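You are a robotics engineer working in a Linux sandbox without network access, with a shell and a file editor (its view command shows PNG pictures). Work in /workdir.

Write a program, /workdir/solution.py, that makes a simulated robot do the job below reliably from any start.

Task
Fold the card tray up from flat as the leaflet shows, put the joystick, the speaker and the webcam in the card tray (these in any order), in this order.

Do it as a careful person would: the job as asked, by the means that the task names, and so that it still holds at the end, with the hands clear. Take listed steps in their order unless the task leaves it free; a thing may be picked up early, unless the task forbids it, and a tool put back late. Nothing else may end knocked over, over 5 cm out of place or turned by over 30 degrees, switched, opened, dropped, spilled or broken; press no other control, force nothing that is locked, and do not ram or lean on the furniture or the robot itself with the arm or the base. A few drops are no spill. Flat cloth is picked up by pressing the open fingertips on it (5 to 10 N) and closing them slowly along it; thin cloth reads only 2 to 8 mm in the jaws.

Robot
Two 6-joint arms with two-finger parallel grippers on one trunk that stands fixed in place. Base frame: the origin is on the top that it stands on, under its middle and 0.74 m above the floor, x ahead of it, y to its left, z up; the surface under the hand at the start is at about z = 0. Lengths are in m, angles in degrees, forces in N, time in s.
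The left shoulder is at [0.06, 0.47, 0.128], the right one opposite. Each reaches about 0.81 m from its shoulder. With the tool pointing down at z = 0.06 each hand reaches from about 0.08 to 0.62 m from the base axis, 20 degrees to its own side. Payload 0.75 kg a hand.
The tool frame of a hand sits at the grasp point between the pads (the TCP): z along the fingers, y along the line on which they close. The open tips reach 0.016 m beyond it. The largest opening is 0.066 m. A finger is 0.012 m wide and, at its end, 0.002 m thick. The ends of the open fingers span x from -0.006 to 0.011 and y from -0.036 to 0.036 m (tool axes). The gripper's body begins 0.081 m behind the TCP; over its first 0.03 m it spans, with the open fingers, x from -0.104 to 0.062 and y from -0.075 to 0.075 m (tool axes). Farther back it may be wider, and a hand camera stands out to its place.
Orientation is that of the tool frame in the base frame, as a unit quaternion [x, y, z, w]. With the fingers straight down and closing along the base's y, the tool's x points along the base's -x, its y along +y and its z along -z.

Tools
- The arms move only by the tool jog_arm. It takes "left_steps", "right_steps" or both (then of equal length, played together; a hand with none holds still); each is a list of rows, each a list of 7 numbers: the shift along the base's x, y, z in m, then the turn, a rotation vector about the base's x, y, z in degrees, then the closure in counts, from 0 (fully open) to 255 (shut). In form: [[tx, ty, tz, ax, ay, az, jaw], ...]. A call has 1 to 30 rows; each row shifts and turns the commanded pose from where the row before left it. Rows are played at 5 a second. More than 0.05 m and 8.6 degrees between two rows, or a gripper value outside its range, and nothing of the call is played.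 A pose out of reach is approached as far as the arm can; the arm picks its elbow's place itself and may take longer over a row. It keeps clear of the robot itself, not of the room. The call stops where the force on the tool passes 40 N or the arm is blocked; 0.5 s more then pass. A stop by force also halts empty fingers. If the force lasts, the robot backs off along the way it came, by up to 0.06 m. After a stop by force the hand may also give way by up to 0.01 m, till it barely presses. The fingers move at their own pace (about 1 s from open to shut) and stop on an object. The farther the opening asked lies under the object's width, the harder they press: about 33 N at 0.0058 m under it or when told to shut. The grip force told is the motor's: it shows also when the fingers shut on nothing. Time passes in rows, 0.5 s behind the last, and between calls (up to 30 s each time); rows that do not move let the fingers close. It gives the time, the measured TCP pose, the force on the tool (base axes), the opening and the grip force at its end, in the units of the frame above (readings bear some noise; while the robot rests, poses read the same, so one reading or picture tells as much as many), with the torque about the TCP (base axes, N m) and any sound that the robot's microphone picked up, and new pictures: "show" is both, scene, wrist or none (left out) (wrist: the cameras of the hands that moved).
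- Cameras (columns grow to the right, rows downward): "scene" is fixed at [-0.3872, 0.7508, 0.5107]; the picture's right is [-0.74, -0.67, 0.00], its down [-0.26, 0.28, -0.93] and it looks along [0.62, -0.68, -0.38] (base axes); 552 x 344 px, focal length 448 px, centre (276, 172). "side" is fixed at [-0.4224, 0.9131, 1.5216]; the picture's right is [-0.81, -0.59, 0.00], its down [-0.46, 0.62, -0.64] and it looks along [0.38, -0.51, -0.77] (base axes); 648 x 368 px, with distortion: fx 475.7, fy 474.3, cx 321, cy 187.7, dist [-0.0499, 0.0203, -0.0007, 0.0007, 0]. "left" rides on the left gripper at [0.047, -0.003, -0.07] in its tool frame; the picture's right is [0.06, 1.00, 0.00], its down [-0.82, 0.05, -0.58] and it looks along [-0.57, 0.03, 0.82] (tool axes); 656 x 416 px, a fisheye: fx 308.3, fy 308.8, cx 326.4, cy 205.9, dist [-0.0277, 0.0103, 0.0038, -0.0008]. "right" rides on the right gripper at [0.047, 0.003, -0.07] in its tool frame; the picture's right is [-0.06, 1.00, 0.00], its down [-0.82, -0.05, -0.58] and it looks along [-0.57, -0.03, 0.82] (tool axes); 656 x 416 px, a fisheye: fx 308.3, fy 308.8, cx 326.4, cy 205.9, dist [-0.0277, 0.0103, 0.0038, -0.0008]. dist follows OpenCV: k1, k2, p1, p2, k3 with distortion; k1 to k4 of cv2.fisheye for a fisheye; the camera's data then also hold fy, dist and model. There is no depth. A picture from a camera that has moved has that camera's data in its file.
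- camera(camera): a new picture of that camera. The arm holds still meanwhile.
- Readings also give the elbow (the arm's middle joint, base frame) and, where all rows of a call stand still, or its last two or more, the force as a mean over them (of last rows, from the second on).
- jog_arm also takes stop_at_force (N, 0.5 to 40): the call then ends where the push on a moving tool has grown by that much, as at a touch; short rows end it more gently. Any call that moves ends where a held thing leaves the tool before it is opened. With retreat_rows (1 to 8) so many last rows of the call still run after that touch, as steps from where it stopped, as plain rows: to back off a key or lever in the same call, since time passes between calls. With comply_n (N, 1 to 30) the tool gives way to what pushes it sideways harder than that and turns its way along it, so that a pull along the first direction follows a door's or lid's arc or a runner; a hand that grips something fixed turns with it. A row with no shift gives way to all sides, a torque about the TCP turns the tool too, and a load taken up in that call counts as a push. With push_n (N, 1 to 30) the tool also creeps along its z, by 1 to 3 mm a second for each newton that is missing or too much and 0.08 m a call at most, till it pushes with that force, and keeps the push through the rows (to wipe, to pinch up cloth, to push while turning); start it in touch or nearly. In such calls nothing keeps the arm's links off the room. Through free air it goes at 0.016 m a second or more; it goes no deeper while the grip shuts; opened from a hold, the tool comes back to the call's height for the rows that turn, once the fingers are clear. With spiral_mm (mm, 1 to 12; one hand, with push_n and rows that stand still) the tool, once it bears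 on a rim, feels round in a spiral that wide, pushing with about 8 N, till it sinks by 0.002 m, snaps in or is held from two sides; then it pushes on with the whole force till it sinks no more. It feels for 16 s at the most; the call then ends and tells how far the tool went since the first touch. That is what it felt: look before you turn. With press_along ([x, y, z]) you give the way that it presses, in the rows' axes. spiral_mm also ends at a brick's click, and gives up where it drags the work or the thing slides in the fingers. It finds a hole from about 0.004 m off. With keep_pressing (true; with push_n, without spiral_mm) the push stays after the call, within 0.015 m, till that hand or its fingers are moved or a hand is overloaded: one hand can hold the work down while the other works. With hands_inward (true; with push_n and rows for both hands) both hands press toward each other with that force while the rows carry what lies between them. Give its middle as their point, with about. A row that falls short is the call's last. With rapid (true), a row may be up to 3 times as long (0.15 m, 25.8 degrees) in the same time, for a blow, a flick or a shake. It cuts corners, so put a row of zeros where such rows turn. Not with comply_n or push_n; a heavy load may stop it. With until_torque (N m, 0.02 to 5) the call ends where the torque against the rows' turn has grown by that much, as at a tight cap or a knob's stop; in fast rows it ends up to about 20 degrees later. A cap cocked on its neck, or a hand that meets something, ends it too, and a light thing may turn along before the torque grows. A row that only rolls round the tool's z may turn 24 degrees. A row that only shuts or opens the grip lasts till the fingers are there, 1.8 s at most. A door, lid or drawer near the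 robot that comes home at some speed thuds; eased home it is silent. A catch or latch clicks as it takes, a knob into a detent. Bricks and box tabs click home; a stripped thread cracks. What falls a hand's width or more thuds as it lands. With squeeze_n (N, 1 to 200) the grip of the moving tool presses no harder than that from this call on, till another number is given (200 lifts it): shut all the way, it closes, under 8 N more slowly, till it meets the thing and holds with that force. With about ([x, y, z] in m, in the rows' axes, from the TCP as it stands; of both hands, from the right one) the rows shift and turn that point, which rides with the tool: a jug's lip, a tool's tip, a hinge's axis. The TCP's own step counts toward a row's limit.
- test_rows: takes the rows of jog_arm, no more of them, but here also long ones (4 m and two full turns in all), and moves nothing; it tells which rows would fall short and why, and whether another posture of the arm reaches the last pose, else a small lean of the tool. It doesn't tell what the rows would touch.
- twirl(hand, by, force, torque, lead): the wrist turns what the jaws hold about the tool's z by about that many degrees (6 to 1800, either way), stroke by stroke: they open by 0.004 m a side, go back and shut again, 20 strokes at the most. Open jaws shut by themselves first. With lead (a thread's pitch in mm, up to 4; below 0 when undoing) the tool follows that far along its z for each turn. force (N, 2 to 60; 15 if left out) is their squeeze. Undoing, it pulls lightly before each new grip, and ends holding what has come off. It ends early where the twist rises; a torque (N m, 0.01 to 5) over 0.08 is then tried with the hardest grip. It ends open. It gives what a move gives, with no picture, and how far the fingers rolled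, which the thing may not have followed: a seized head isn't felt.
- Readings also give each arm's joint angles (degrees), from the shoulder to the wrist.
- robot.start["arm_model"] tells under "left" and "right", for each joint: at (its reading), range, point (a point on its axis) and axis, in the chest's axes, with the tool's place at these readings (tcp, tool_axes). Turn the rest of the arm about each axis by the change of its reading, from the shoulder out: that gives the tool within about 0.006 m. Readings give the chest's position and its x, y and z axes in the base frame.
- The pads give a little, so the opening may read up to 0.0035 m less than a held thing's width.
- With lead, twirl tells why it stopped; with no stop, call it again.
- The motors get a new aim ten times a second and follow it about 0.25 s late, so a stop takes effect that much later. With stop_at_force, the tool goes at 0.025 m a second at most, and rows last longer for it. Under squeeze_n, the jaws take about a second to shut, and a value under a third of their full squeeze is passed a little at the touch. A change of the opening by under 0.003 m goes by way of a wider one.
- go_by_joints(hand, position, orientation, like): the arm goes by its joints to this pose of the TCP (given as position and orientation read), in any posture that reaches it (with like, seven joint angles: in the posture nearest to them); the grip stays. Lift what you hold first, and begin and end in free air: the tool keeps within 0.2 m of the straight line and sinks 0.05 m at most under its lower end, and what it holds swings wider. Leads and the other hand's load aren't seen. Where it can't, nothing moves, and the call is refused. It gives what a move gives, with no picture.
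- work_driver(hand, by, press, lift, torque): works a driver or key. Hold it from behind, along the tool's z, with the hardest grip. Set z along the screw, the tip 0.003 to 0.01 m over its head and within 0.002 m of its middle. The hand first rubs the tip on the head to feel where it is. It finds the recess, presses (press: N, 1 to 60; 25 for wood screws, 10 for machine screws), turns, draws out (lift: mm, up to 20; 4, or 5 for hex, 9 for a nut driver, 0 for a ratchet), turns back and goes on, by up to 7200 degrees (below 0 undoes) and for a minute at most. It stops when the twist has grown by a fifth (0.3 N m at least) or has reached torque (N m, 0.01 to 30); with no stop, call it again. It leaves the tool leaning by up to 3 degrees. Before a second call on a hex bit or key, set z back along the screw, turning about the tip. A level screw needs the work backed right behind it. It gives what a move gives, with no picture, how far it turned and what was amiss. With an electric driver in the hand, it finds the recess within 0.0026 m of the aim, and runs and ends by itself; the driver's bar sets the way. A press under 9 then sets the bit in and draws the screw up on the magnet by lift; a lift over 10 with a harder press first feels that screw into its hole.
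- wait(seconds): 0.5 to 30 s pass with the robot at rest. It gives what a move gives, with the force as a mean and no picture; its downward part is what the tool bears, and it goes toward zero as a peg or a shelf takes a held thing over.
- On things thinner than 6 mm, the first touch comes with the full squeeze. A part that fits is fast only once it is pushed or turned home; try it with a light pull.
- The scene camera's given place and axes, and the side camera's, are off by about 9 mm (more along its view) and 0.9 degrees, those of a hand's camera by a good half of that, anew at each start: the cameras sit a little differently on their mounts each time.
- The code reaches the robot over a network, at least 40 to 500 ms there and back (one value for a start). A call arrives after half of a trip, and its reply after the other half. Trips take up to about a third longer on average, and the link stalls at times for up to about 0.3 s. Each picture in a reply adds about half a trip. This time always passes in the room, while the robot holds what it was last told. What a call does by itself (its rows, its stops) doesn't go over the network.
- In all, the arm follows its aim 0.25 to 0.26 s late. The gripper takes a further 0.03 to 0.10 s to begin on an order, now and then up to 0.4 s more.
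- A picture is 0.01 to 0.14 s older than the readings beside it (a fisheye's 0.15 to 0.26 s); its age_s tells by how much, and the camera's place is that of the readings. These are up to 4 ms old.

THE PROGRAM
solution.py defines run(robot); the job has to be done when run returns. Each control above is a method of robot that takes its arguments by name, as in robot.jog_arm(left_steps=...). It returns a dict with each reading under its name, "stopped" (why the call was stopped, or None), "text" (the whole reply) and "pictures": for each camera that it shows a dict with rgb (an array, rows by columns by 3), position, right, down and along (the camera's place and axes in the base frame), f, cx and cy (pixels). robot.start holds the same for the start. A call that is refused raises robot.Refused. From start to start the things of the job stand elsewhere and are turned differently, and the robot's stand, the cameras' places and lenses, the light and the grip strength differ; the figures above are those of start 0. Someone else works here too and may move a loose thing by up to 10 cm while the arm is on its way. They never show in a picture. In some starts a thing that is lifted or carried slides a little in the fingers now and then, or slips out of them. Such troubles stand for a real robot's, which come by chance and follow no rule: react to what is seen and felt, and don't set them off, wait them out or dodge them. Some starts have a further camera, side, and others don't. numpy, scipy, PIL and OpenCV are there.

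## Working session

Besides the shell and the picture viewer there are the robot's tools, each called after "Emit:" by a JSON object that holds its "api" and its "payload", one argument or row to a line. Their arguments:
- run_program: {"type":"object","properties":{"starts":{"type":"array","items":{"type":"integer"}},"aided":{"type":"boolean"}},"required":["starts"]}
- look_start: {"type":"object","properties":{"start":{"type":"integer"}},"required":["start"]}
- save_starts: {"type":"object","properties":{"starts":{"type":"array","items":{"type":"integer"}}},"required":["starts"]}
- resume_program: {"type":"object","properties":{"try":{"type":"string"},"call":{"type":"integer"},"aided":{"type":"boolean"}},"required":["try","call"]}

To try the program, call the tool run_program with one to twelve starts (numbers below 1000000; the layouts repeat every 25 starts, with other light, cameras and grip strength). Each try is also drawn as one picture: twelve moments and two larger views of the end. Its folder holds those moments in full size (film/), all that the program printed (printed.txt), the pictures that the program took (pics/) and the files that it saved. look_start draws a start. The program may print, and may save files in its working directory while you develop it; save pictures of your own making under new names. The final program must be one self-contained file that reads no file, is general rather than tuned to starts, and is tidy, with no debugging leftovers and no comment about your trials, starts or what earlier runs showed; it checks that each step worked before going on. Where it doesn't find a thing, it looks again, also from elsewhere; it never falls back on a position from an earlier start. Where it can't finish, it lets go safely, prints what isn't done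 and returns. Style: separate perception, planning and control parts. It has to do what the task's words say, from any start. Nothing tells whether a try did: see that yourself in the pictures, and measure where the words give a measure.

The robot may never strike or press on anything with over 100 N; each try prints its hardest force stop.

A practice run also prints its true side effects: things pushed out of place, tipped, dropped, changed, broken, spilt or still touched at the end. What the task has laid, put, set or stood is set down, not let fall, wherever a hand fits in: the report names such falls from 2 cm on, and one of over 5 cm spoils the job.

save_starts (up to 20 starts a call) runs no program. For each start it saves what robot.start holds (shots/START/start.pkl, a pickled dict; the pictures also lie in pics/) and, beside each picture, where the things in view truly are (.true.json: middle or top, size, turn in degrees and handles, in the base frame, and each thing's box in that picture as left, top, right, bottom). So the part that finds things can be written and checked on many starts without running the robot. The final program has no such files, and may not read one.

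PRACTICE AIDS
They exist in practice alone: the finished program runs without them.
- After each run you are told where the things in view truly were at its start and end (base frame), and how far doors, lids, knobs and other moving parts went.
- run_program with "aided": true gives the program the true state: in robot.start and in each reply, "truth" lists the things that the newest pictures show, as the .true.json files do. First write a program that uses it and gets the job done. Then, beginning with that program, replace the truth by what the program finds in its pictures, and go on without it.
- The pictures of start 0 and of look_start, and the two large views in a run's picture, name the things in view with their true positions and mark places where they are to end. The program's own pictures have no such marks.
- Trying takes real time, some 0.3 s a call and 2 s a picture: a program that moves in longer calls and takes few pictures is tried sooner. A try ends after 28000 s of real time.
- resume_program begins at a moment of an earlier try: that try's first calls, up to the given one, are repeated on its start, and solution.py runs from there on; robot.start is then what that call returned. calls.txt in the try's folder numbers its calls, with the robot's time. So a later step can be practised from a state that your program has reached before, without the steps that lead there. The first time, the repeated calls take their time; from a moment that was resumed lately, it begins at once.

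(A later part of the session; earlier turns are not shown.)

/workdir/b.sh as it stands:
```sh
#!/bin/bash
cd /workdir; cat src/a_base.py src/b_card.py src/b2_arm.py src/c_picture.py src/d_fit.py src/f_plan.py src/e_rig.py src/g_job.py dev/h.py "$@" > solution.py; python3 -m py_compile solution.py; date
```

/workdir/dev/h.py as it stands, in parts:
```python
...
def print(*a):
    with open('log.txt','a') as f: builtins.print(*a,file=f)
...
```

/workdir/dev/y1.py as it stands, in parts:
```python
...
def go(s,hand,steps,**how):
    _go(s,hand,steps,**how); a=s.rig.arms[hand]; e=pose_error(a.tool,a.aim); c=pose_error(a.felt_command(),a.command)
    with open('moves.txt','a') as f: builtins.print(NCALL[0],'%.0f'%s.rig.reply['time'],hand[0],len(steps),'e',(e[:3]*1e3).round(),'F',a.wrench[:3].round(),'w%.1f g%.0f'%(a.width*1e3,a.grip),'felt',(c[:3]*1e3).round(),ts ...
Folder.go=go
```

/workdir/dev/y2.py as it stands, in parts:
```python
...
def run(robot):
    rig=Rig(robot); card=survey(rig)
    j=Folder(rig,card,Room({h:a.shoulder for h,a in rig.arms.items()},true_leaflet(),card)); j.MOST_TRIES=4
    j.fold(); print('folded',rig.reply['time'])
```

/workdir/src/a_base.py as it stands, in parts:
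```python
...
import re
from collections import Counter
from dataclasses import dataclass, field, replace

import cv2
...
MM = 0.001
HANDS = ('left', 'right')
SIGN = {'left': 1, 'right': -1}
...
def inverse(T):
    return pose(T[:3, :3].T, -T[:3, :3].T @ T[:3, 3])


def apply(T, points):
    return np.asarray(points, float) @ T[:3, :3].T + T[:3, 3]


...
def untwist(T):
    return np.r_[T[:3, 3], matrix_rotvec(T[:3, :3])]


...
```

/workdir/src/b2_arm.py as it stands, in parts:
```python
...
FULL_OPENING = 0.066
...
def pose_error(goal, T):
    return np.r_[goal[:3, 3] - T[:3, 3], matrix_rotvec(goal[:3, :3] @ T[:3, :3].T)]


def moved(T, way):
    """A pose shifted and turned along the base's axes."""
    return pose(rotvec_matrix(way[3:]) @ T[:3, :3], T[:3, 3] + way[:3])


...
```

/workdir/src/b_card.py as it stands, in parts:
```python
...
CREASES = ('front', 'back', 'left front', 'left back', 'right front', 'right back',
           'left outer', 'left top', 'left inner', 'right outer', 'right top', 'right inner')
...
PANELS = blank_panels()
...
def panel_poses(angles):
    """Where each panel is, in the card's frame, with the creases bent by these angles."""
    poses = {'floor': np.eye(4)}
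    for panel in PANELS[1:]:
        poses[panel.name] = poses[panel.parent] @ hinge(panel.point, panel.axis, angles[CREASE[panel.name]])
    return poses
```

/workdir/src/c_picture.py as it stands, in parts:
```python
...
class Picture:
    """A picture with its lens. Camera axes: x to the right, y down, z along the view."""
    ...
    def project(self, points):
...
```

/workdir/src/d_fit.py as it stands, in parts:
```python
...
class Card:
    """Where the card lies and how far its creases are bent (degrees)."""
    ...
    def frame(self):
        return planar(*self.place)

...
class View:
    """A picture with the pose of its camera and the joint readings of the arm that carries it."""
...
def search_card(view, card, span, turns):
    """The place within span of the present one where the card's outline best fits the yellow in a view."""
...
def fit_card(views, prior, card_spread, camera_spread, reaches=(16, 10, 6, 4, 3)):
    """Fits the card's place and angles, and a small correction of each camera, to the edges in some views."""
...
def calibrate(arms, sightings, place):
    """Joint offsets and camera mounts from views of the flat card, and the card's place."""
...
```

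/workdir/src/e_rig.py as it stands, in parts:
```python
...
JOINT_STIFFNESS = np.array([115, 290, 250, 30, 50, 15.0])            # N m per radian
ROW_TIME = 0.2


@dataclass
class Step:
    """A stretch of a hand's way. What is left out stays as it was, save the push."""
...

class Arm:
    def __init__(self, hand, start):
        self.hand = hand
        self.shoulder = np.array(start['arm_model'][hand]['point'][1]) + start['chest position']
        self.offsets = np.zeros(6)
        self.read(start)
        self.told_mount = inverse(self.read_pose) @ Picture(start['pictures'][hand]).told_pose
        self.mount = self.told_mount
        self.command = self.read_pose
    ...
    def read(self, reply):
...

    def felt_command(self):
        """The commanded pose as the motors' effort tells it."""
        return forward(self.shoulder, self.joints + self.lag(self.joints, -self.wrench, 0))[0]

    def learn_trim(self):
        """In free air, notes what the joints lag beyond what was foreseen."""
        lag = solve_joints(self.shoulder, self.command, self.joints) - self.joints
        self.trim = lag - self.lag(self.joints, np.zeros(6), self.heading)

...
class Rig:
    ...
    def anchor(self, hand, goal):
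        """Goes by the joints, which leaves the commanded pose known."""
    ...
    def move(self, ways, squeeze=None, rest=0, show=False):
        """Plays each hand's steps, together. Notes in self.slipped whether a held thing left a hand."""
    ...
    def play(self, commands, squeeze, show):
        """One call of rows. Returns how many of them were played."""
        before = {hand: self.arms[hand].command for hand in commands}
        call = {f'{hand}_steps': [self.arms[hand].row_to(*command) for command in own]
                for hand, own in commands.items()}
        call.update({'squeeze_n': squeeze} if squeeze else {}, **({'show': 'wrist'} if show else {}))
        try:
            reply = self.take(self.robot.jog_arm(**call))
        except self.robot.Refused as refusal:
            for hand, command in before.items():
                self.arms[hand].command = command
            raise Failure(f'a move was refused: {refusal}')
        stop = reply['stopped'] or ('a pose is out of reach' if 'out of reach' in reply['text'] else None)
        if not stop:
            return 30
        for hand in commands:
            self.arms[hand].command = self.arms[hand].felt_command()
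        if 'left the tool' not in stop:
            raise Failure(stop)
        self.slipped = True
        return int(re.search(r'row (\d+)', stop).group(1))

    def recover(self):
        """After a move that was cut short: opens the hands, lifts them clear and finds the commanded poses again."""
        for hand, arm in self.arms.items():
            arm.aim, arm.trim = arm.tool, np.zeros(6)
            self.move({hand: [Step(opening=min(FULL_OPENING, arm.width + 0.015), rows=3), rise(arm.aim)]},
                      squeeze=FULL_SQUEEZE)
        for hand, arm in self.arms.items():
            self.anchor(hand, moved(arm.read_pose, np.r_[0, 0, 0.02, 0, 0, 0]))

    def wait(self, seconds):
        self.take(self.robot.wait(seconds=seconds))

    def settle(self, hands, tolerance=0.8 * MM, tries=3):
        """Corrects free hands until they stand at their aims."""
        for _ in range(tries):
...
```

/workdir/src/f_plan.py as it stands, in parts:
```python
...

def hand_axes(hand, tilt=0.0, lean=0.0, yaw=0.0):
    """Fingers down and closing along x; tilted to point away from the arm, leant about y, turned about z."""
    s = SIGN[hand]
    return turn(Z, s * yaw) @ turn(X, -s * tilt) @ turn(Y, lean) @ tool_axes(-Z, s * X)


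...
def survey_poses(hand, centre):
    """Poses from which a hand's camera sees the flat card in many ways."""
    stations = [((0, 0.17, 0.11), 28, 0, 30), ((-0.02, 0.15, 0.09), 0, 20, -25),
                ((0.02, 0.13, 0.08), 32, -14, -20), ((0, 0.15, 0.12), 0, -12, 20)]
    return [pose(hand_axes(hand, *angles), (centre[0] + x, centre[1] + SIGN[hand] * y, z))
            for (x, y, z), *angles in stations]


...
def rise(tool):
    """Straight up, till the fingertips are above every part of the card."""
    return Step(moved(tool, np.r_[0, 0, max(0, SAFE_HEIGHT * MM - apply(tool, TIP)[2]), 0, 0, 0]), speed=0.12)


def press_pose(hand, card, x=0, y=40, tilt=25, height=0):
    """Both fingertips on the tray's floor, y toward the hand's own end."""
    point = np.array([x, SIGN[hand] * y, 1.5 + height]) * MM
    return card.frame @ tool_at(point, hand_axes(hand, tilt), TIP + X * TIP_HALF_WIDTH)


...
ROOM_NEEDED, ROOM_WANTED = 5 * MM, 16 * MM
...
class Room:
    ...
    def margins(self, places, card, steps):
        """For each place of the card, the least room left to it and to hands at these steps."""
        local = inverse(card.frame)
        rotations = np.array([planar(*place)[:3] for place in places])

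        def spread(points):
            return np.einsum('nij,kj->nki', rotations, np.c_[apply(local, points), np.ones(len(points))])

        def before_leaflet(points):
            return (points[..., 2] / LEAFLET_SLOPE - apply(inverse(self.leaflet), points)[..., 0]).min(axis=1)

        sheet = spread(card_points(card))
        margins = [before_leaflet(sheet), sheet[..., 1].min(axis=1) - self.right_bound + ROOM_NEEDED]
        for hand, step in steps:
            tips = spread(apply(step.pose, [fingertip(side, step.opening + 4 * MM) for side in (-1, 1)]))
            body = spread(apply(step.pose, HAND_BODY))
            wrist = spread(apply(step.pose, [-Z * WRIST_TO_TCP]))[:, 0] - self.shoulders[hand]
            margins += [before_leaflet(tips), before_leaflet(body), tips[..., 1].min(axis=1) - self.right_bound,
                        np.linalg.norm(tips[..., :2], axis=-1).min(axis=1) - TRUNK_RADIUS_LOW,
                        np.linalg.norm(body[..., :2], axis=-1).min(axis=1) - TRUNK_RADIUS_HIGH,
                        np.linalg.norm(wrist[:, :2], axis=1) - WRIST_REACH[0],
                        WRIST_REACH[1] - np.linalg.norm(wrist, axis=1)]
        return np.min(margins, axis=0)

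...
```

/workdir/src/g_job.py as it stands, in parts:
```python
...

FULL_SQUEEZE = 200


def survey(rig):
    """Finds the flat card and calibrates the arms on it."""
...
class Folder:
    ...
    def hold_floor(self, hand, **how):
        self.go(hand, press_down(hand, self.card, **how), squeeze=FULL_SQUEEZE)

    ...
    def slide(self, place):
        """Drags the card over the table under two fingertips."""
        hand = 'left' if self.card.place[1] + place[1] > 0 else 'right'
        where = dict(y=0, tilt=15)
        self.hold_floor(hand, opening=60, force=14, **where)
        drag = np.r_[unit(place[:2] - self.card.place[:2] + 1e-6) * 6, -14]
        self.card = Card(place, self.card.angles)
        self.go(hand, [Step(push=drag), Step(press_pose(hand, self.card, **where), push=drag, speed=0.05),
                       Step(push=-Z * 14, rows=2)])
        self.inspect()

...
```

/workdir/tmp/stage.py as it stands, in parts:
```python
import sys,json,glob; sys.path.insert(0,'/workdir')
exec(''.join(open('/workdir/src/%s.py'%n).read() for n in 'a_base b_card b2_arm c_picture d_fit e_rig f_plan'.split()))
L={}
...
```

Emit:
{"api": "run_program", "payload": {
  "starts": [12,0,7],
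  "aided": true
}}

```text
start 12: the program ran to its end; ended at 100 s after 43 calls; force stops 2, the hardest at 40 N; side effects: none; picture: runs/033_start12/film.png
truly, at the start (base frame, m): card tray middle [0.182, 0.06, 0.001], turned -87.0 degrees; joystick middle [0.115, -0.256, 0.02], turned -65.0 degrees; card tray inside top [0.186, 0.06, 0.002], turned -87.0 degrees; speaker middle [0.173, -0.229, 0.014], turned -65.0 degrees; webcam middle [0.234, -0.2, 0.018], turned -65.0 degrees; purple plug middle [0.536, 0.501, 0.007], turned 90.0 degrees; purple plug middle [0.536, 0.559, 0.007], turned 90.0 degrees; purple lead middle [0.648, 0.53, 0.003]; kit parts tray middle [0.169, -0.231, 0.006], turned -65.0 degrees; white plug middle [0.536, 0.733, 0.007], turned 90.0 degrees; folding leaflet middle [0.422, 0.121, 0.133], turned -92.0 degrees; yellow lead middle [0.648, 0.646, 0.003]; wiring chart middle [0.286, 0.82, 0.133], turned 90.0 degrees; card tray left back ear middle [0.263, 0.187, 0.001], turned to 0.0 degrees (shut 90.0, open 0.0); card tray left inner wall middle [0.172, 0.23, 0.001], turned to 0.0 degrees (shut 90.0, open 0.0); white plug middle [0.536, 0.791, 0.007], turned 90.0 degrees
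truly, at the end (base frame, m): card tray middle [0.177, 0.058, 0.001], turned -88.0 degrees; joystick middle [0.115, -0.256, 0.02], turned -65.0 degrees; card tray inside top [0.181, 0.058, 0.002], turned -88.0 degrees; speaker middle [0.173, -0.229, 0.014], turned -65.0 degrees; webcam middle [0.234, -0.2, 0.018], turned -65.0 degrees; card tray right inner wall middle [0.183, -0.113, 0.001], turned to -0.0 degrees (shut 90.0, open 0.0); card tray right wall top middle [0.182, -0.087, 0.001], turned to -0.0 degrees (shut 90.0, open 0.0); card tray right outer wall middle [0.181, -0.062, 0.001], turned to 0.2 degrees (shut 90.0, open 0.0); card tray left inner wall middle [0.171, 0.228, 0.001], turned to -0.0 degrees (shut 90.0, open 0.0); card tray left wall top middle [0.172, 0.203, 0.001], turned to -0.0 degrees (shut 90.0, open 0.0); card tray left outer wall middle [0.172, 0.177, 0.001], turned to 0.3 degrees (shut 90.0, open 0.0); card tray right back ear middle [0.27, -0.061, 0.001], turned to 0.0 degrees (shut 90.0, open 0.0); card tray right front ear middle [0.094, -0.068, 0.001], turned to 0.1 degrees (shut 90.0, open 0.0); card tray left front ear middle [0.084, 0.177, 0.001], turned to 0.2 degrees (shut 90.0, open 0.0); card tray left back ear middle [0.26, 0.183, 0.001], turned to 0.1 degrees (shut 90.0, open 0.0); kit parts tray middle [0.169, -0.231, 0.006], turned -65.0 degrees
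truly, parts that move: card tray left back ear turns from 90 (shut) to 0 (open) degrees: 0 at the start, 0 to 0.1 on the way, 0.1 at the end; card tray left inner wall turns from 90 (shut) to 0 (open) degrees: 0 at the start, 0 to 0 on the way, -0 at the end; card tray left wall top turns from 90 (shut) to 0 (open) degrees: 0 at the start, 0 to 0 on the way, -0 at the end; card tray left outer wall turns from 90 (shut) to 0 (open) degrees: 0 at the start, 0 to 0.3 on the way, 0.3 at the end; card tray left front ear turns from 90 (shut) to 0 (open) degrees: 0 at the start, 0 to 0.2 on the way, 0.2 at the end; card tray right inner wall turns from 90 (shut) to 0 (open) degrees: 0 at the start, 0 to 0 on the way, -0 at the end; card tray right wall top turns from 90 (shut) to 0 (open) degrees: 0 at the start, 0 to 0 on the way, -0 at the end; card tray right outer wall turns from 90 (shut) to 0 (open) degrees: 0 at the start, 0 to 0.3 on the way, 0.2 at the end

start 0: the program ran to its end; ended at 31 s after 13 calls; force stops 1, the hardest at 43 N; side effects: none; picture: runs/033_start0/film.png
truly, at the start (base frame, m): card tray middle [0.133, 0.041, 0.001], turned -94.0 degrees; joystick middle [0.126, -0.238, 0.02], turned -110.0 degrees; card tray inside top [0.137, 0.041, 0.002], turned -94.0 degrees; speaker middle [0.186, -0.26, 0.014], turned -110.0 degrees; webcam middle [0.25, -0.283, 0.018], turned -110.0 degrees; purple plug middle [0.536, 0.501, 0.007], turned 90.0 degrees; purple plug middle [0.536, 0.559, 0.007], turned 90.0 degrees; yellow plug middle [0.538, 0.617, 0.007], turned 90.0 degrees; kit parts tray middle [0.182, -0.258, 0.006], turned -110.0 degrees; yellow plug middle [0.538, 0.675, 0.007], turned 90.0 degrees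; purple lead middle [0.648, 0.53, 0.003]; white plug middle [0.536, 0.733, 0.007], turned 90.0 degrees; yellow lead middle [0.648, 0.646, 0.003]; wiring chart middle [0.286, 0.82, 0.133], turned 90.0 degrees; white plug middle [0.536, 0.791, 0.007], turned 90.0 degrees; folding leaflet middle [0.412, 0.075, 0.133], turned -95.0 degrees
truly, at the end (base frame, m): card tray middle [0.133, 0.041, 0.001], turned -94.0 degrees; joystick middle [0.126, -0.238, 0.02], turned -110.0 degrees; card tray inside top [0.137, 0.041, 0.002], turned -94.0 degrees; speaker middle [0.186, -0.26, 0.014], turned -110.0 degrees; webcam middle [0.25, -0.283, 0.018], turned -110.0 degrees; card tray back wall middle [0.222, 0.035, 0.001], turned to 0.0 degrees (shut 90.0, open 0.0); card tray right inner wall middle [0.121, -0.129, 0.001], turned to 0.0 degrees (shut 90.0, open 0.0); card tray left outer wall middle [0.142, 0.161, 0.001], turned to 0.0 degrees (shut 90.0, open 0.0); card tray front wall middle [0.044, 0.048, 0.001], turned to 0.0 degrees (shut 90.0, open 0.0); card tray right wall top middle [0.123, -0.104, 0.001], turned to 0.0 degrees (shut 90.0, open 0.0); card tray right outer wall middle [0.125, -0.078, 0.001], turned to 0.0 degrees (shut 90.0, open 0.0); card tray left wall top middle [0.143, 0.186, 0.001], turned to 0.0 degrees (shut 90.0, open 0.0); card tray left back ear middle [0.23, 0.157, 0.001], turned to 0.0 degrees (shut 90.0, open 0.0); card tray right back ear middle [0.212, -0.087, 0.001], turned to 0.0 degrees (shut 90.0, open 0.0); card tray left front ear middle [0.054, 0.17, 0.001], turned to 0.0 degrees (shut 90.0, open 0.0); card tray right front ear middle [0.036, -0.074, 0.001], turned to 0.0 degrees (shut 90.0, open 0.0)
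truly, parts that move: card tray left inner wall turns from 90 (shut) to 0 (open) degrees: 0 at the start, 0 to 0 on the way, 0 at the end; card tray left wall top turns from 90 (shut) to 0 (open) degrees: 0 at the start, 0 to 0 on the way, 0 at the end; card tray left outer wall turns from 90 (shut) to 0 (open) degrees: 0 at the start, 0 to 0 on the way, 0 at the end; card tray left back ear turns from 90 (shut) to 0 (open) degrees: 0 at the start, 0 to 0 on the way, 0 at the end; card tray left front ear turns from 90 (shut) to 0 (open) degrees: 0 at the start, 0 to 0 on the way, 0 at the end; card tray right inner wall turns from 90 (shut) to 0 (open) degrees: 0 at the start, 0 to 0 on the way, 0 at the end; card tray right wall top turns from 90 (shut) to 0 (open) degrees: 0 at the start, 0 to 0 on the way, 0 at the end; card tray right back ear turns from 90 (shut) to 0 (open) degrees: 0 at the start, 0 to 0 on the way, 0 at the end

start 7: the program ran to its end; ended at 41 s after 20 calls; force stops 2, the hardest at 46 N; side effects: none; picture: runs/033_start7/film.png
truly, at the start (base frame, m): card tray middle [0.152, 0.112, 0.001], turned -99.0 degrees; joystick middle [0.112, -0.312, 0.02], turned -34.0 degrees; card tray inside top [0.156, 0.112, 0.002], turned -99.0 degrees; speaker middle [0.147, -0.259, 0.014], turned -34.0 degrees; webcam middle [0.185, -0.202, 0.018], turned -34.0 degrees; folding leaflet middle [0.402, 0.08, 0.133], turned -80.0 degrees; card tray right back ear middle [0.221, -0.022, 0.001], turned to 0.0 degrees (shut 90.0, open 0.0); card tray back wall middle [0.241, 0.099, 0.001], turned to 0.0 degrees (shut 90.0, open 0.0); card tray right outer wall middle [0.134, -0.006, 0.001], turned to 0.0 degrees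 (shut 90.0, open 0.0); card tray right wall top middle [0.13, -0.031, 0.001], turned to 0.0 degrees (shut 90.0, open 0.0); card tray right inner wall middle [0.127, -0.056, 0.001], turned to 0.0 degrees (shut 90.0, open 0.0); card tray left back ear middle [0.257, 0.22, 0.001], turned to 0.0 degrees (shut 90.0, open 0.0); card tray right front ear middle [0.047, 0.004, 0.001], turned to 0.0 degrees (shut 90.0, open 0.0); card tray left outer wall middle [0.17, 0.23, 0.001], turned to 0.0 degrees (shut 90.0, open 0.0); card tray front wall middle [0.064, 0.126, 0.001], turned to 0.0 degrees (shut 90.0, open 0.0); card tray left wall top middle [0.174, 0.256, 0.001], turned to 0.0 degrees (shut 90.0, open 0.0)
truly, at the end (base frame, m): card tray middle [0.152, 0.112, 0.001], turned -99.0 degrees; joystick middle [0.112, -0.312, 0.02], turned -34.0 degrees; card tray inside top [0.156, 0.112, 0.002], turned -99.0 degrees; speaker middle [0.147, -0.259, 0.014], turned -34.0 degrees; webcam middle [0.185, -0.202, 0.018], turned -34.0 degrees; card tray left outer wall middle [0.17, 0.23, 0.001], turned to 0.0 degrees (shut 90.0, open 0.0); card tray back wall middle [0.241, 0.099, 0.001], turned to 0.0 degrees (shut 90.0, open 0.0); card tray right inner wall middle [0.127, -0.056, 0.001], turned to 0.0 degrees (shut 90.0, open 0.0); card tray right wall top middle [0.13, -0.031, 0.001], turned to 0.0 degrees (shut 90.0, open 0.0); card tray front wall middle [0.064, 0.126, 0.001], turned to 0.0 degrees (shut 90.0, open 0.0); card tray right outer wall middle [0.134, -0.006, 0.001], turned to 0.0 degrees (shut 90.0, open 0.0); card tray left wall top middle [0.174, 0.256, 0.001], turned to 0.0 degrees (shut 90.0, open 0.0); card tray left back ear middle [0.257, 0.22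, 0.001], turned to 0.0 degrees (shut 90.0, open 0.0); card tray left front ear middle [0.083, 0.247, 0.001], turned to 0.0 degrees (shut 90.0, open 0.0); card tray right back ear middle [0.221, -0.022, 0.001], turned to 0.0 degrees (shut 90.0, open 0.0); card tray right front ear middle [0.047, 0.004, 0.001], turned to 0.0 degrees (shut 90.0, open 0.0)
truly, parts that move: card tray right back ear turns from 90 (shut) to 0 (open) degrees: 0 at the start, 0 to 0 on the way, 0 at the end; card tray back wall turns from 90 (shut) to 0 (open) degrees: 0 at the start, 0 to 0 on the way, 0 at the end; card tray right outer wall turns from 90 (shut) to 0 (open) degrees: 0 at the start, 0 to 0 on the way, 0 at the end; card tray right wall top turns from 90 (shut) to 0 (open) degrees: 0 at the start, 0 to 0 on the way, 0 at the end; card tray right inner wall turns from 90 (shut) to 0 (open) degrees: 0 at the start, 0 to 0 on the way, 0 at the end; card tray left back ear turns from 90 (shut) to 0 (open) degrees: 0 at the start, 0 to 0 on the way, 0 at the end; card tray right front ear turns from 90 (shut) to 0 (open) degrees: 0 at the start, 0 to 0 on the way, 0 at the end; card tray left outer wall turns from 90 (shut) to 0 (open) degrees: 0 at the start, 0 to 0 on the way, 0 at the end
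```

```bash
cd /workdir && for s in 12 0 7; do cat runs/033_start$s/log.txt; cat runs/033_start$s/moves.txt | cut -c1-150; tail -4 runs/033_start$s/calls.txt | cut -c1-300; done
```

```text
    -> [187.7  58.1   3.1] (182 60 1 y3 t0) 
27 slide [185.  70.   0.] call 9 v13
  >> stopped in row 7 (left hand): the force on the tool passed its limit at 40 N (the readings
raise_wall back: stopped in row 7 (left hand): the force on the tool passed its limit at 40 N (the readings are from after the stop); the commanded pose is now the measured one
    -> [187.8  58.1   3.1] (182 60 1 y3 t0) 
38 slide [185.  70.   0.] call 15 v15
  >> stopped in row 7 (left hand): the force on the tool passed its limit at 40 N (the readings
raise_wall back: stopped in row 7 (left hand): the force on the tool passed its limit at 40 N (the readings are from after the stop) (hand on the other arm); the commanded pose is now the measured one
    -> [188.   58.2   3.1] (182 60 1 y3 t0) 
50 raise_wall back 2 call 21 v17
    -> [186.9  59.2   3.2] (181 61 1 y3 t0) 
69 raise_wall back 3 call 30 v21
    -> [183.1  55.9   2.1] (177 58 1 y2 t0) 
line 1357, in run line 1389, in run line 1174, in fold <run_path>.Failure: could not raise the wall (back) [] (177 58 1 y2 t0) 
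26 60 l 2 e [-1.  2.  0.] F [-1.  1. 23.] w66.2 g0 felt [ 4. -4.  3.] (182 60 1 y3 t0) 
27 62 l 1 e [-1.  2. -0.] F [ 4. -5. 13.] w63.9 g7 felt [ 0.  5. -2.] (182 60 1 y3 t0) 
28 63 l 2 e [-4.  2. -0.] F [ 5. -3. 13.] w57.3 g0 felt [-7.  1. -2.] (182 60 1 y3 t0) 
29 66 l 3 e [-1.  1.  0.] F [-1.  1. -5.] w64.9 g0 felt [-2. -1. -3.] (181 61 1 y3 t0) 
35 80 l 2 e [-2. -2.  0.] F [ 2. -4. 20.] w64.9 g0 felt [2. 4. 1.] (181 61 1 y3 t0) 
36 82 l 1 e [-1. -1.  0.] F [ 6. -6.  9.] w64.2 g6 felt [-3.  4. -1.] (181 61 1 y4 t0) 
37 83 l 2 e [-1. -0.  0.] F [ 6. -8.  9.] w64.1 g6 felt [-2.  7. -2.] (181 61 1 y4 t0) b=5
38 85 r 2 e [-1. -2.  0.] F [ 0.  2. 13.] w65.9 g0 felt [-2.  2.  5.] (181 61 1 y4 t0) b=6
39 87 r 1 e [ 1. -2.  1.] F [6. 8. 5.] w57.7 g8 felt [-4. -1. -1.] (181 61 1 y4 t0) b=6
40 89 l 3 e [-3. -2.  3.] F [-1. -1. -4.] w65.6 g0 felt [-2.  2. -3.] (180 61 1 y3 t0) b=6
41 94 r 12 e [-1. -7. -1.] F [1. 5. 8.] w48.6 g0 felt [ 5. -0.  6.] (179 58 1 y2 t0) 
42 96 r 3 e [ 0. -3.  0.] F [-1.  1. -4.] w57.1 g0 felt [ 1. -1. -3.] (177 58 1 y2 t0) 
40 89.2 s jog_arm
41 94.0 s jog_arm
42 96.5 s jog_arm
43 99.6 s jog_arm
    -> [120.6  37.5  -5.2] (133 41 1 y-4 t0) 
26 slide [120.  50.   0.] call 9 v13
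  >> stopped in row 6 (left hand): the force on the tool passed its limit at 43 N (the readings
raise_wall back: stopped in row 6 (left hand): the force on the tool passed its limit at 43 N (the readings are from after the stop) (hand on the other arm); the commanded pose is now the measured one
line 1176, in fold line 1211, in make_room line 1372, in g line 1217, in slide line 1204, in hold_floor line 1382, in go line 1185, in go line 1064, in move line 1089, in play line 1357, in run line 1389, in run line 1180, in fold line 1100, in recover line 1049, in anchor line 67, in call line 53, in _answer Refused: it found no way there; nothing moved [] (133 41 1 y-4 t0) 
9 25.5 s jog_arm
10 28.0 s jog_arm
11 29.4 s jog_arm
12 30.9 s jog_arm
    -> [155.1 112.6  -8.7] (152 112 1 y-9 t0) 
25 slide [140. 120.   0.] call 9 v13
  >> stopped in row 7 (left hand): the force on the tool passed its limit at 40 N (the readings
raise_wall back: stopped in row 7 (left hand): the force on the tool passed its limit at 40 N (the readings are from after the stop) (hand on the other arm); the commanded pose is now the measured one
    -> [155.  112.6  -8.7] (152 112 1 y-9 t0) 
34 slide [140. 120.   0.] call 15 v15
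  >> stopped in row 7 (left hand): the force on the tool passed its limit at 46 N (the readings
raise_wall back: stopped in row 7 (left hand): the force on the tool passed its limit at 46 N (the readings are from after the stop) (hand on the other arm); the commanded pose is now the measured one
line 1176, in fold line 1211, in make_room line 1372, in g line 1217, in slide line 1204, in hold_floor line 1382, in go line 1185, in go line 1064, in move line 1089, in play line 1357, in run line 1389, in run line 1180, in fold line 1100, in recover line 1049, in anchor line 67, in call line 53, in _answer Refused: it found no way there; nothing moved [] (152 112 1 y-9 t0) 
16 37.0 s jog_arm
17 38.4 s jog_arm
18 39.8 s jog_arm
19 40.6 s go_by_jointscat: runs/033_start0/moves.txt: No such file or directory
cat: runs/033_start7/moves.txt: No such file or directory
```

```bash
cd /workdir && grep -h "left the tool" runs/*/log.txt | head -3 | cut -c1-400; cat > dev/lib.py <<'E'
import sys,os,pickle,glob,json,time
_s=''.join(open('/workdir/src/%s.py'%n).read() for n in 'a_base b_card b2_arm c_picture d_fit d2_read d3_scene f_plan e_rig'.split() if os.path.exists('/workdir/src/%s.py'%n))
exec(compile(_s,'/workdir/tmp/all.py','exec')); open('/workdir/tmp/all.py','w').write(_s)
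np.set_printoptions(precision=1,suppress=True,linewidth=200)
def tname(c):
    return 'card tray '+(c+' wall' if c in('front','back') or c.endswith(('outer','inner')) else c.replace('top','wall top') if c.endswith('top') else c+' ear')
def load(run,n):
    d=pickle.load(open(glob.glob('/workdir/runs/%s/v%03d.pkl'%(run,n))[0],'rb'))
    v=View(Picture(d['pic']),d['camera'],d['hand'],d['joints'],d['opening']); T=d['truth']; v.truth=T; v.fresh=d['fresh']; v.raw=np.array(d['pic']['rgb']); v.d=d
    c=T.get('card tray')
    if c:
        yaw=np.radians(c['yaw']+90); i=T.get('card tray inside')
        p=np.array(c['centre'][:2])+0.004*np.array([np.cos(yaw),np.sin(yaw)])
        v.card=Card(np.r_[p,yaw],np.array([T.get(tname(k),{}).get('now',0.0) for k in CREASES],float))
    return v
def draw(v,card,camera=None,im=None,col=(255,0,0),s=1):
    im=cv2.resize(v.raw,None,fx=s,fy=s,interpolation=cv2.INTER_CUBIC) if im is None else im; P=panel_poses(card.angles); C=inverse(v.camera if camera is None else camera)
    for p in PANELS: cv2.polylines(im,[np.int32(((v.picture.project(apply(C@card.frame@P[p.name],p.rim))+.5)*s-.5)*8)],True,col,1,cv2.LINE_AA,shift=3)
    return im
def save(name,ims,cols=2):
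    ims=list(ims); ims+=[ims[0]*0]*(-len(ims)%cols)
    cv2.imwrite('/workdir/tmp/%s.png'%name,np.vstack([np.hstack(ims[i:i+cols]) for i in range(0,len(ims),cols)])[...,::-1])
E
cat > tmp/t.py <<'E'
exec(open('/workdir/dev/lib.py').read())
vs=[load('033_start0',n) for n in (1,2,11,12)]
save('o',[draw(v,v.card) for v in vs])
E
python3 tmp/t.py
```

```text
line 795, in run line 976, in run line 969, in flap2 line 953, in run line 821, in go line 681, in move <run_path>.Failure: stopped in row 1 (right hand): the held thing left the tool; the commanded pose is now the measured  [] (203 129 1 y-2 t0) b=83 lb=70 rb=90 ro=90 rt=45 ri=126
  >> stopped in row 2 (right hand): the held thing left the tool; the commanded pose is now the measured one
310 c3 r e[2 5 15] F[3 12 3] w20 g2 (204 133 1 y-2 t0) b=81 lb=70 rb=91 ro=91 rt=26 ri=117 stopped in row 2 (right hand): the held thing left the tool; the commanded pose is now the measured one
```

View /workdir/tmp/o.png

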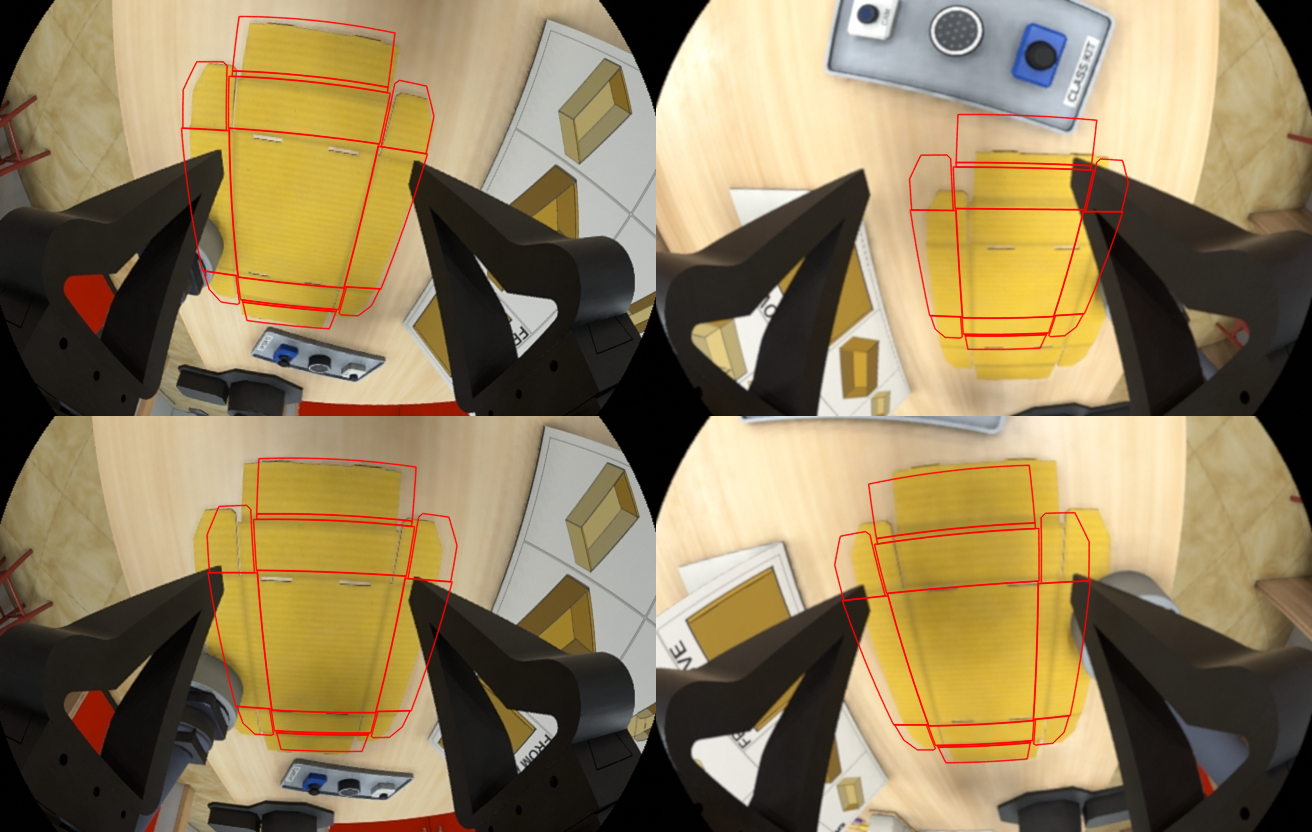

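```bash
cd /workdir && cat > tmp/t.py <<'E'
exec(open('/workdir/dev/lib.py').read())
import types
def recal(run,verbose=True):
    st=pickle.load(open('/workdir/shots/%d/start.pkl'%(int(run.split('start')[-1])%25),'rb'))
    arms={h:Arm(h,st) for h in HANDS}
    views=[load(run,n) for n in range(1,11)]
    card = search_card(views[0], Card(np.array([0.18, 0.03, 0.0])), 0.16, 45); S=[]
    for view in views:
        fit = fit_card([view], card, np.full(15, 1e-6), np.r_[[0.02] * 3, [0.08] * 3], (45, 30, 16, 8, 4, 3))
        if fit.matched > 50: S.append((view, fit.matches[0]))
    m,place,mis=calibrate(arms,S,card.place)
    tr=views[0].card.place if hasattr(views[0],'card') else np.zeros(3)
    print(run,len(S),[len(e) for _,e in S],'err',(place-tr)*[1e3,1e3,57.3],'mis %.2f'%mis)
    for h in HANDS: print('   ',np.degrees(m[h][0]),untwist(inverse(arms[h].told_mount)@m[h][1])*[1e3,1e3,1e3,57,57,57])
for r in ['033_start0','033_start7','033_start12']+[os.path.basename(p) for p in sorted(glob.glob('/workdir/runs/02[0-2]*'))]: 
    if os.path.exists('/workdir/runs/%s/v010.pkl'%r): recal(r)
E
python3 tmp/t.py
```

```text
033_start0 10 [174, 173, 123, 133, 133, 114, 144, 151, 162, 166] err [-16.   -2.8  -1.3] mis 0.31
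    [-0.4 -0.2 -0.3 -2.8  1.4 -0.7] [ 2.5 -1.9 -8.1 -0.2  0.6 -0.2]
    [ 1.1 -0.3  0.3 -2.2  4.4  2.6] [ 4.8 -3.3  0.7  0.4  0.2  0.1]
033_start7 10 [138, 209, 143, 132, 129, 133, 126, 130, 163, 161] err [-1.2  0.9  0.3] mis 0.29
    [-0.5  0.6 -0.1  1.6 -1.2  0.5] [ 4.  -2.3 -3.3  0.1  0.4  0.3]
    [ 0.   0.5 -0.7 -0.5  0.2 -0.1] [-2.1  2.5 -5.4 -0.2 -0.7 -0. ]
033_start12 10 [179, 190, 149, 144, 165, 156, 154, 136, 167, 162] err [ 1.3 -2.1  0.1] mis 0.24
    [ 1.1  0.3 -0.2 -2.2 -1.   1.6] [-3.2  2.3 -1.6  0.2  0.  -0.6]
    [ 0.2  0.6 -0.6 -1.6 -0.2 -1.7] [-4.1  3.4 -1.5 -0.7  0.   0.4]
020_start12 10 [179, 189, 146, 144, 168, 156, 152, 140, 168, 163] err [ 1.  -2.5  0.1] mis 0.26
    [ 1.1  0.4 -0.3 -2.2 -0.9  1.6] [-3.1  2.1 -1.6  0.1 -0.  -0.6]
    [ 0.2  0.5 -0.6 -1.5 -0.2 -1.5] [-4.4  3.4 -1.4 -0.7  0.2  0.4]
020_start5 10 [172, 203, 144, 158, 145, 143, 137, 149, 163, 169] err [-0.8  1.3 -0.3] mis 0.23
    [-0.7  0.7 -0.5  2.5 -0.8  2.2] [-2.4 -1.7 -3.2  0.5 -0.1 -0.1]
    [-0.7  0.5 -0.3  0.   0.5 -4.6] [ 1.6  0.7 -7.5  0.   0.1  0.4]
021_start12 10 [179, 190, 148, 143, 173, 155, 153, 138, 168, 163] err [ 1.4 -2.3  0.1] mis 0.26
    [ 1.2  0.5 -0.3 -2.2 -0.9  1.6] [-2.9  2.2 -1.6  0.1 -0.1 -0.6]
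    [ 0.2  0.6 -0.7 -1.6 -0.1 -1.5] [-4.4  3.4 -1.5 -0.7  0.2  0.4]
021_start5 10 [170, 201, 145, 157, 144, 149, 140, 151, 164, 171] err [-0.3  0.9 -0.4] mis 0.28
    [-0.6  0.8 -0.6  2.4 -0.8  2.3] [-2.2 -1.9 -3.2  0.4 -0.2 -0.1]
    [-0.8  0.5 -0.2 -0.   0.4 -4.6] [ 1.3  0.7 -7.6  0.   0.2  0.4]
022_start12 10 [181, 190, 148, 143, 172, 154, 154, 137, 169, 164] err [ 2.  -3.   0.1] mis 0.25
    [ 1.2  0.5 -0.4 -2.2 -1.   1.5] [-3.1  2.3 -1.6  0.2 -0.  -0.6]
    [ 0.1  0.5 -0.5 -1.6 -0.2 -1.6] [-4.4  3.5 -1.4 -0.7  0.2  0.4]
022_start22 10 [162, 189, 130, 125, 147, 160, 133, 144, 162, 156] err [-2.   1.5  0.4] mis 0.28
    [ 1.1  0.  -0.1 -0.7  1.2  2. ] [ 0.2  2.6  2.4 -0.6 -0.6 -0.6]
    [-0.1  0.5 -0.1  0.7 -1.9  2.4] [ 1.3  3.6  4.5  0.  -0.2  0.1]
022_start5 10 [170, 200, 146, 157, 145, 146, 138, 152, 164, 171] err [-1.   0.7 -0.4] mis 0.29
    [-0.7  0.8 -0.6  2.4 -0.8  2.2] [-2.3 -1.9 -3.2  0.4 -0.2 -0.1]
    [-0.7  0.4 -0.1  0.   0.4 -4.4] [ 1.1  0.7 -7.5  0.   0.3  0.4]
```

```bash
cd /workdir && python3 - <<'E'
s=open('src/e_rig.py').read()
a=s.index('    def felt_command'); b=s.index('    def learn_trim')
s=s[:a]+s[b:]
s=s.replace("self.arms[hand].command = self.arms[hand].felt_command()","self.arms[hand].command = self.arms[hand].read_pose")
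a=s.index('    def recover'); b=s.index('    def wait')
s=s[:a]+'''    def recover(self):
        """After a move that was cut short: eases the grips, lifts the hands clear and draws them apart."""
        for hand, arm in self.arms.items():
            arm.aim, arm.trim = arm.tool, np.zeros(6)
            up = rise(arm.aim)
            aside = Step(moved(up.pose, np.r_[0, SIGN[hand] * 0.03, 0, 0, 0, 0]))
            for steps in ([Step(opening=min(FULL_OPENING, arm.width + 0.015), rows=3), up], [aside]):
                with suppress(Failure):
                    self.move({hand: steps}, squeeze=FULL_SQUEEZE)
        for hand, arm in self.arms.items():
            with suppress(self.robot.Refused):
                self.anchor(hand, moved(arm.read_pose, np.r_[0, 0, 0.02, 0, 0, 0]))

'''+s[b:]
s=s.replace("ROW_TIME = 0.2\n","ROW_TIME = 0.2\nFULL_SQUEEZE = 200\n")
a=s.index('@dataclass\nclass Step'); b=s.index('class Arm:')
step=s[a:b]; s=s[:a]+s[b:]
open('src/e_rig.py','w').write(s)
s=open('src/a_base.py').read()
s=s.replace("from collections import Counter\n","from collections import Counter\nfrom contextlib import suppress\n")
open('src/a_base.py','w').write(s)
s=open('src/f_plan.py').read()
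s=s.replace("def hand_axes(",step+"def hand_axes(",1)
s=s.replace('''    stations = [((0, 0.17, 0.11), 28, 0, 30), ((-0.02, 0.15, 0.09), 0, 20, -25),
                ((0.02, 0.13, 0.08), 32, -14, -20), ((0, 0.15, 0.12), 0, -12, 20)]
''','''    near = [((-0.01, 0.11, 0.09), 0, 20, -25), ((0.01, 0.08, 0.12), 32, -14, -20)]
    far = [((0.08, 0.21, 0.12), 24, 0, 30), ((0.02, 0.22, 0.13), 0, -12, 20)]
    stations = [near[0], far[0], near[1], far[1]] if hand == 'left' else [far[0], near[0], far[1], near[1]]
''')
s=s.replace("self.right_bound + ROOM_NEEDED]","self.right_bound + ROOM_NEEDED + 4 * MM]")
open('src/f_plan.py','w').write(s)
s=open('src/g_job.py').read()
s=s.replace("FULL_SQUEEZE = 200\n\n\n","")
s=s.replace('''        where = dict(y=0, tilt=15)
        self.hold_floor(hand, opening=60, force=14, **where)''','''        self.hold_floor(hand, opening=60, force=14)''').replace("press_pose(hand, self.card, **where), push=drag","press_pose(hand, self.card), push=drag")
open('src/g_job.py','w').write(s)
s=open('dev/y1.py').read()
s=s.replace("; c=pose_error(a.felt_command(),a.command)","").replace("'felt',(c[:3]*1e3).round(),","")
open('dev/y1.py','w').write(s)
E
./b.sh dev/y1.py dev/y2.py
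```

```text
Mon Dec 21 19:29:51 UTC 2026
```

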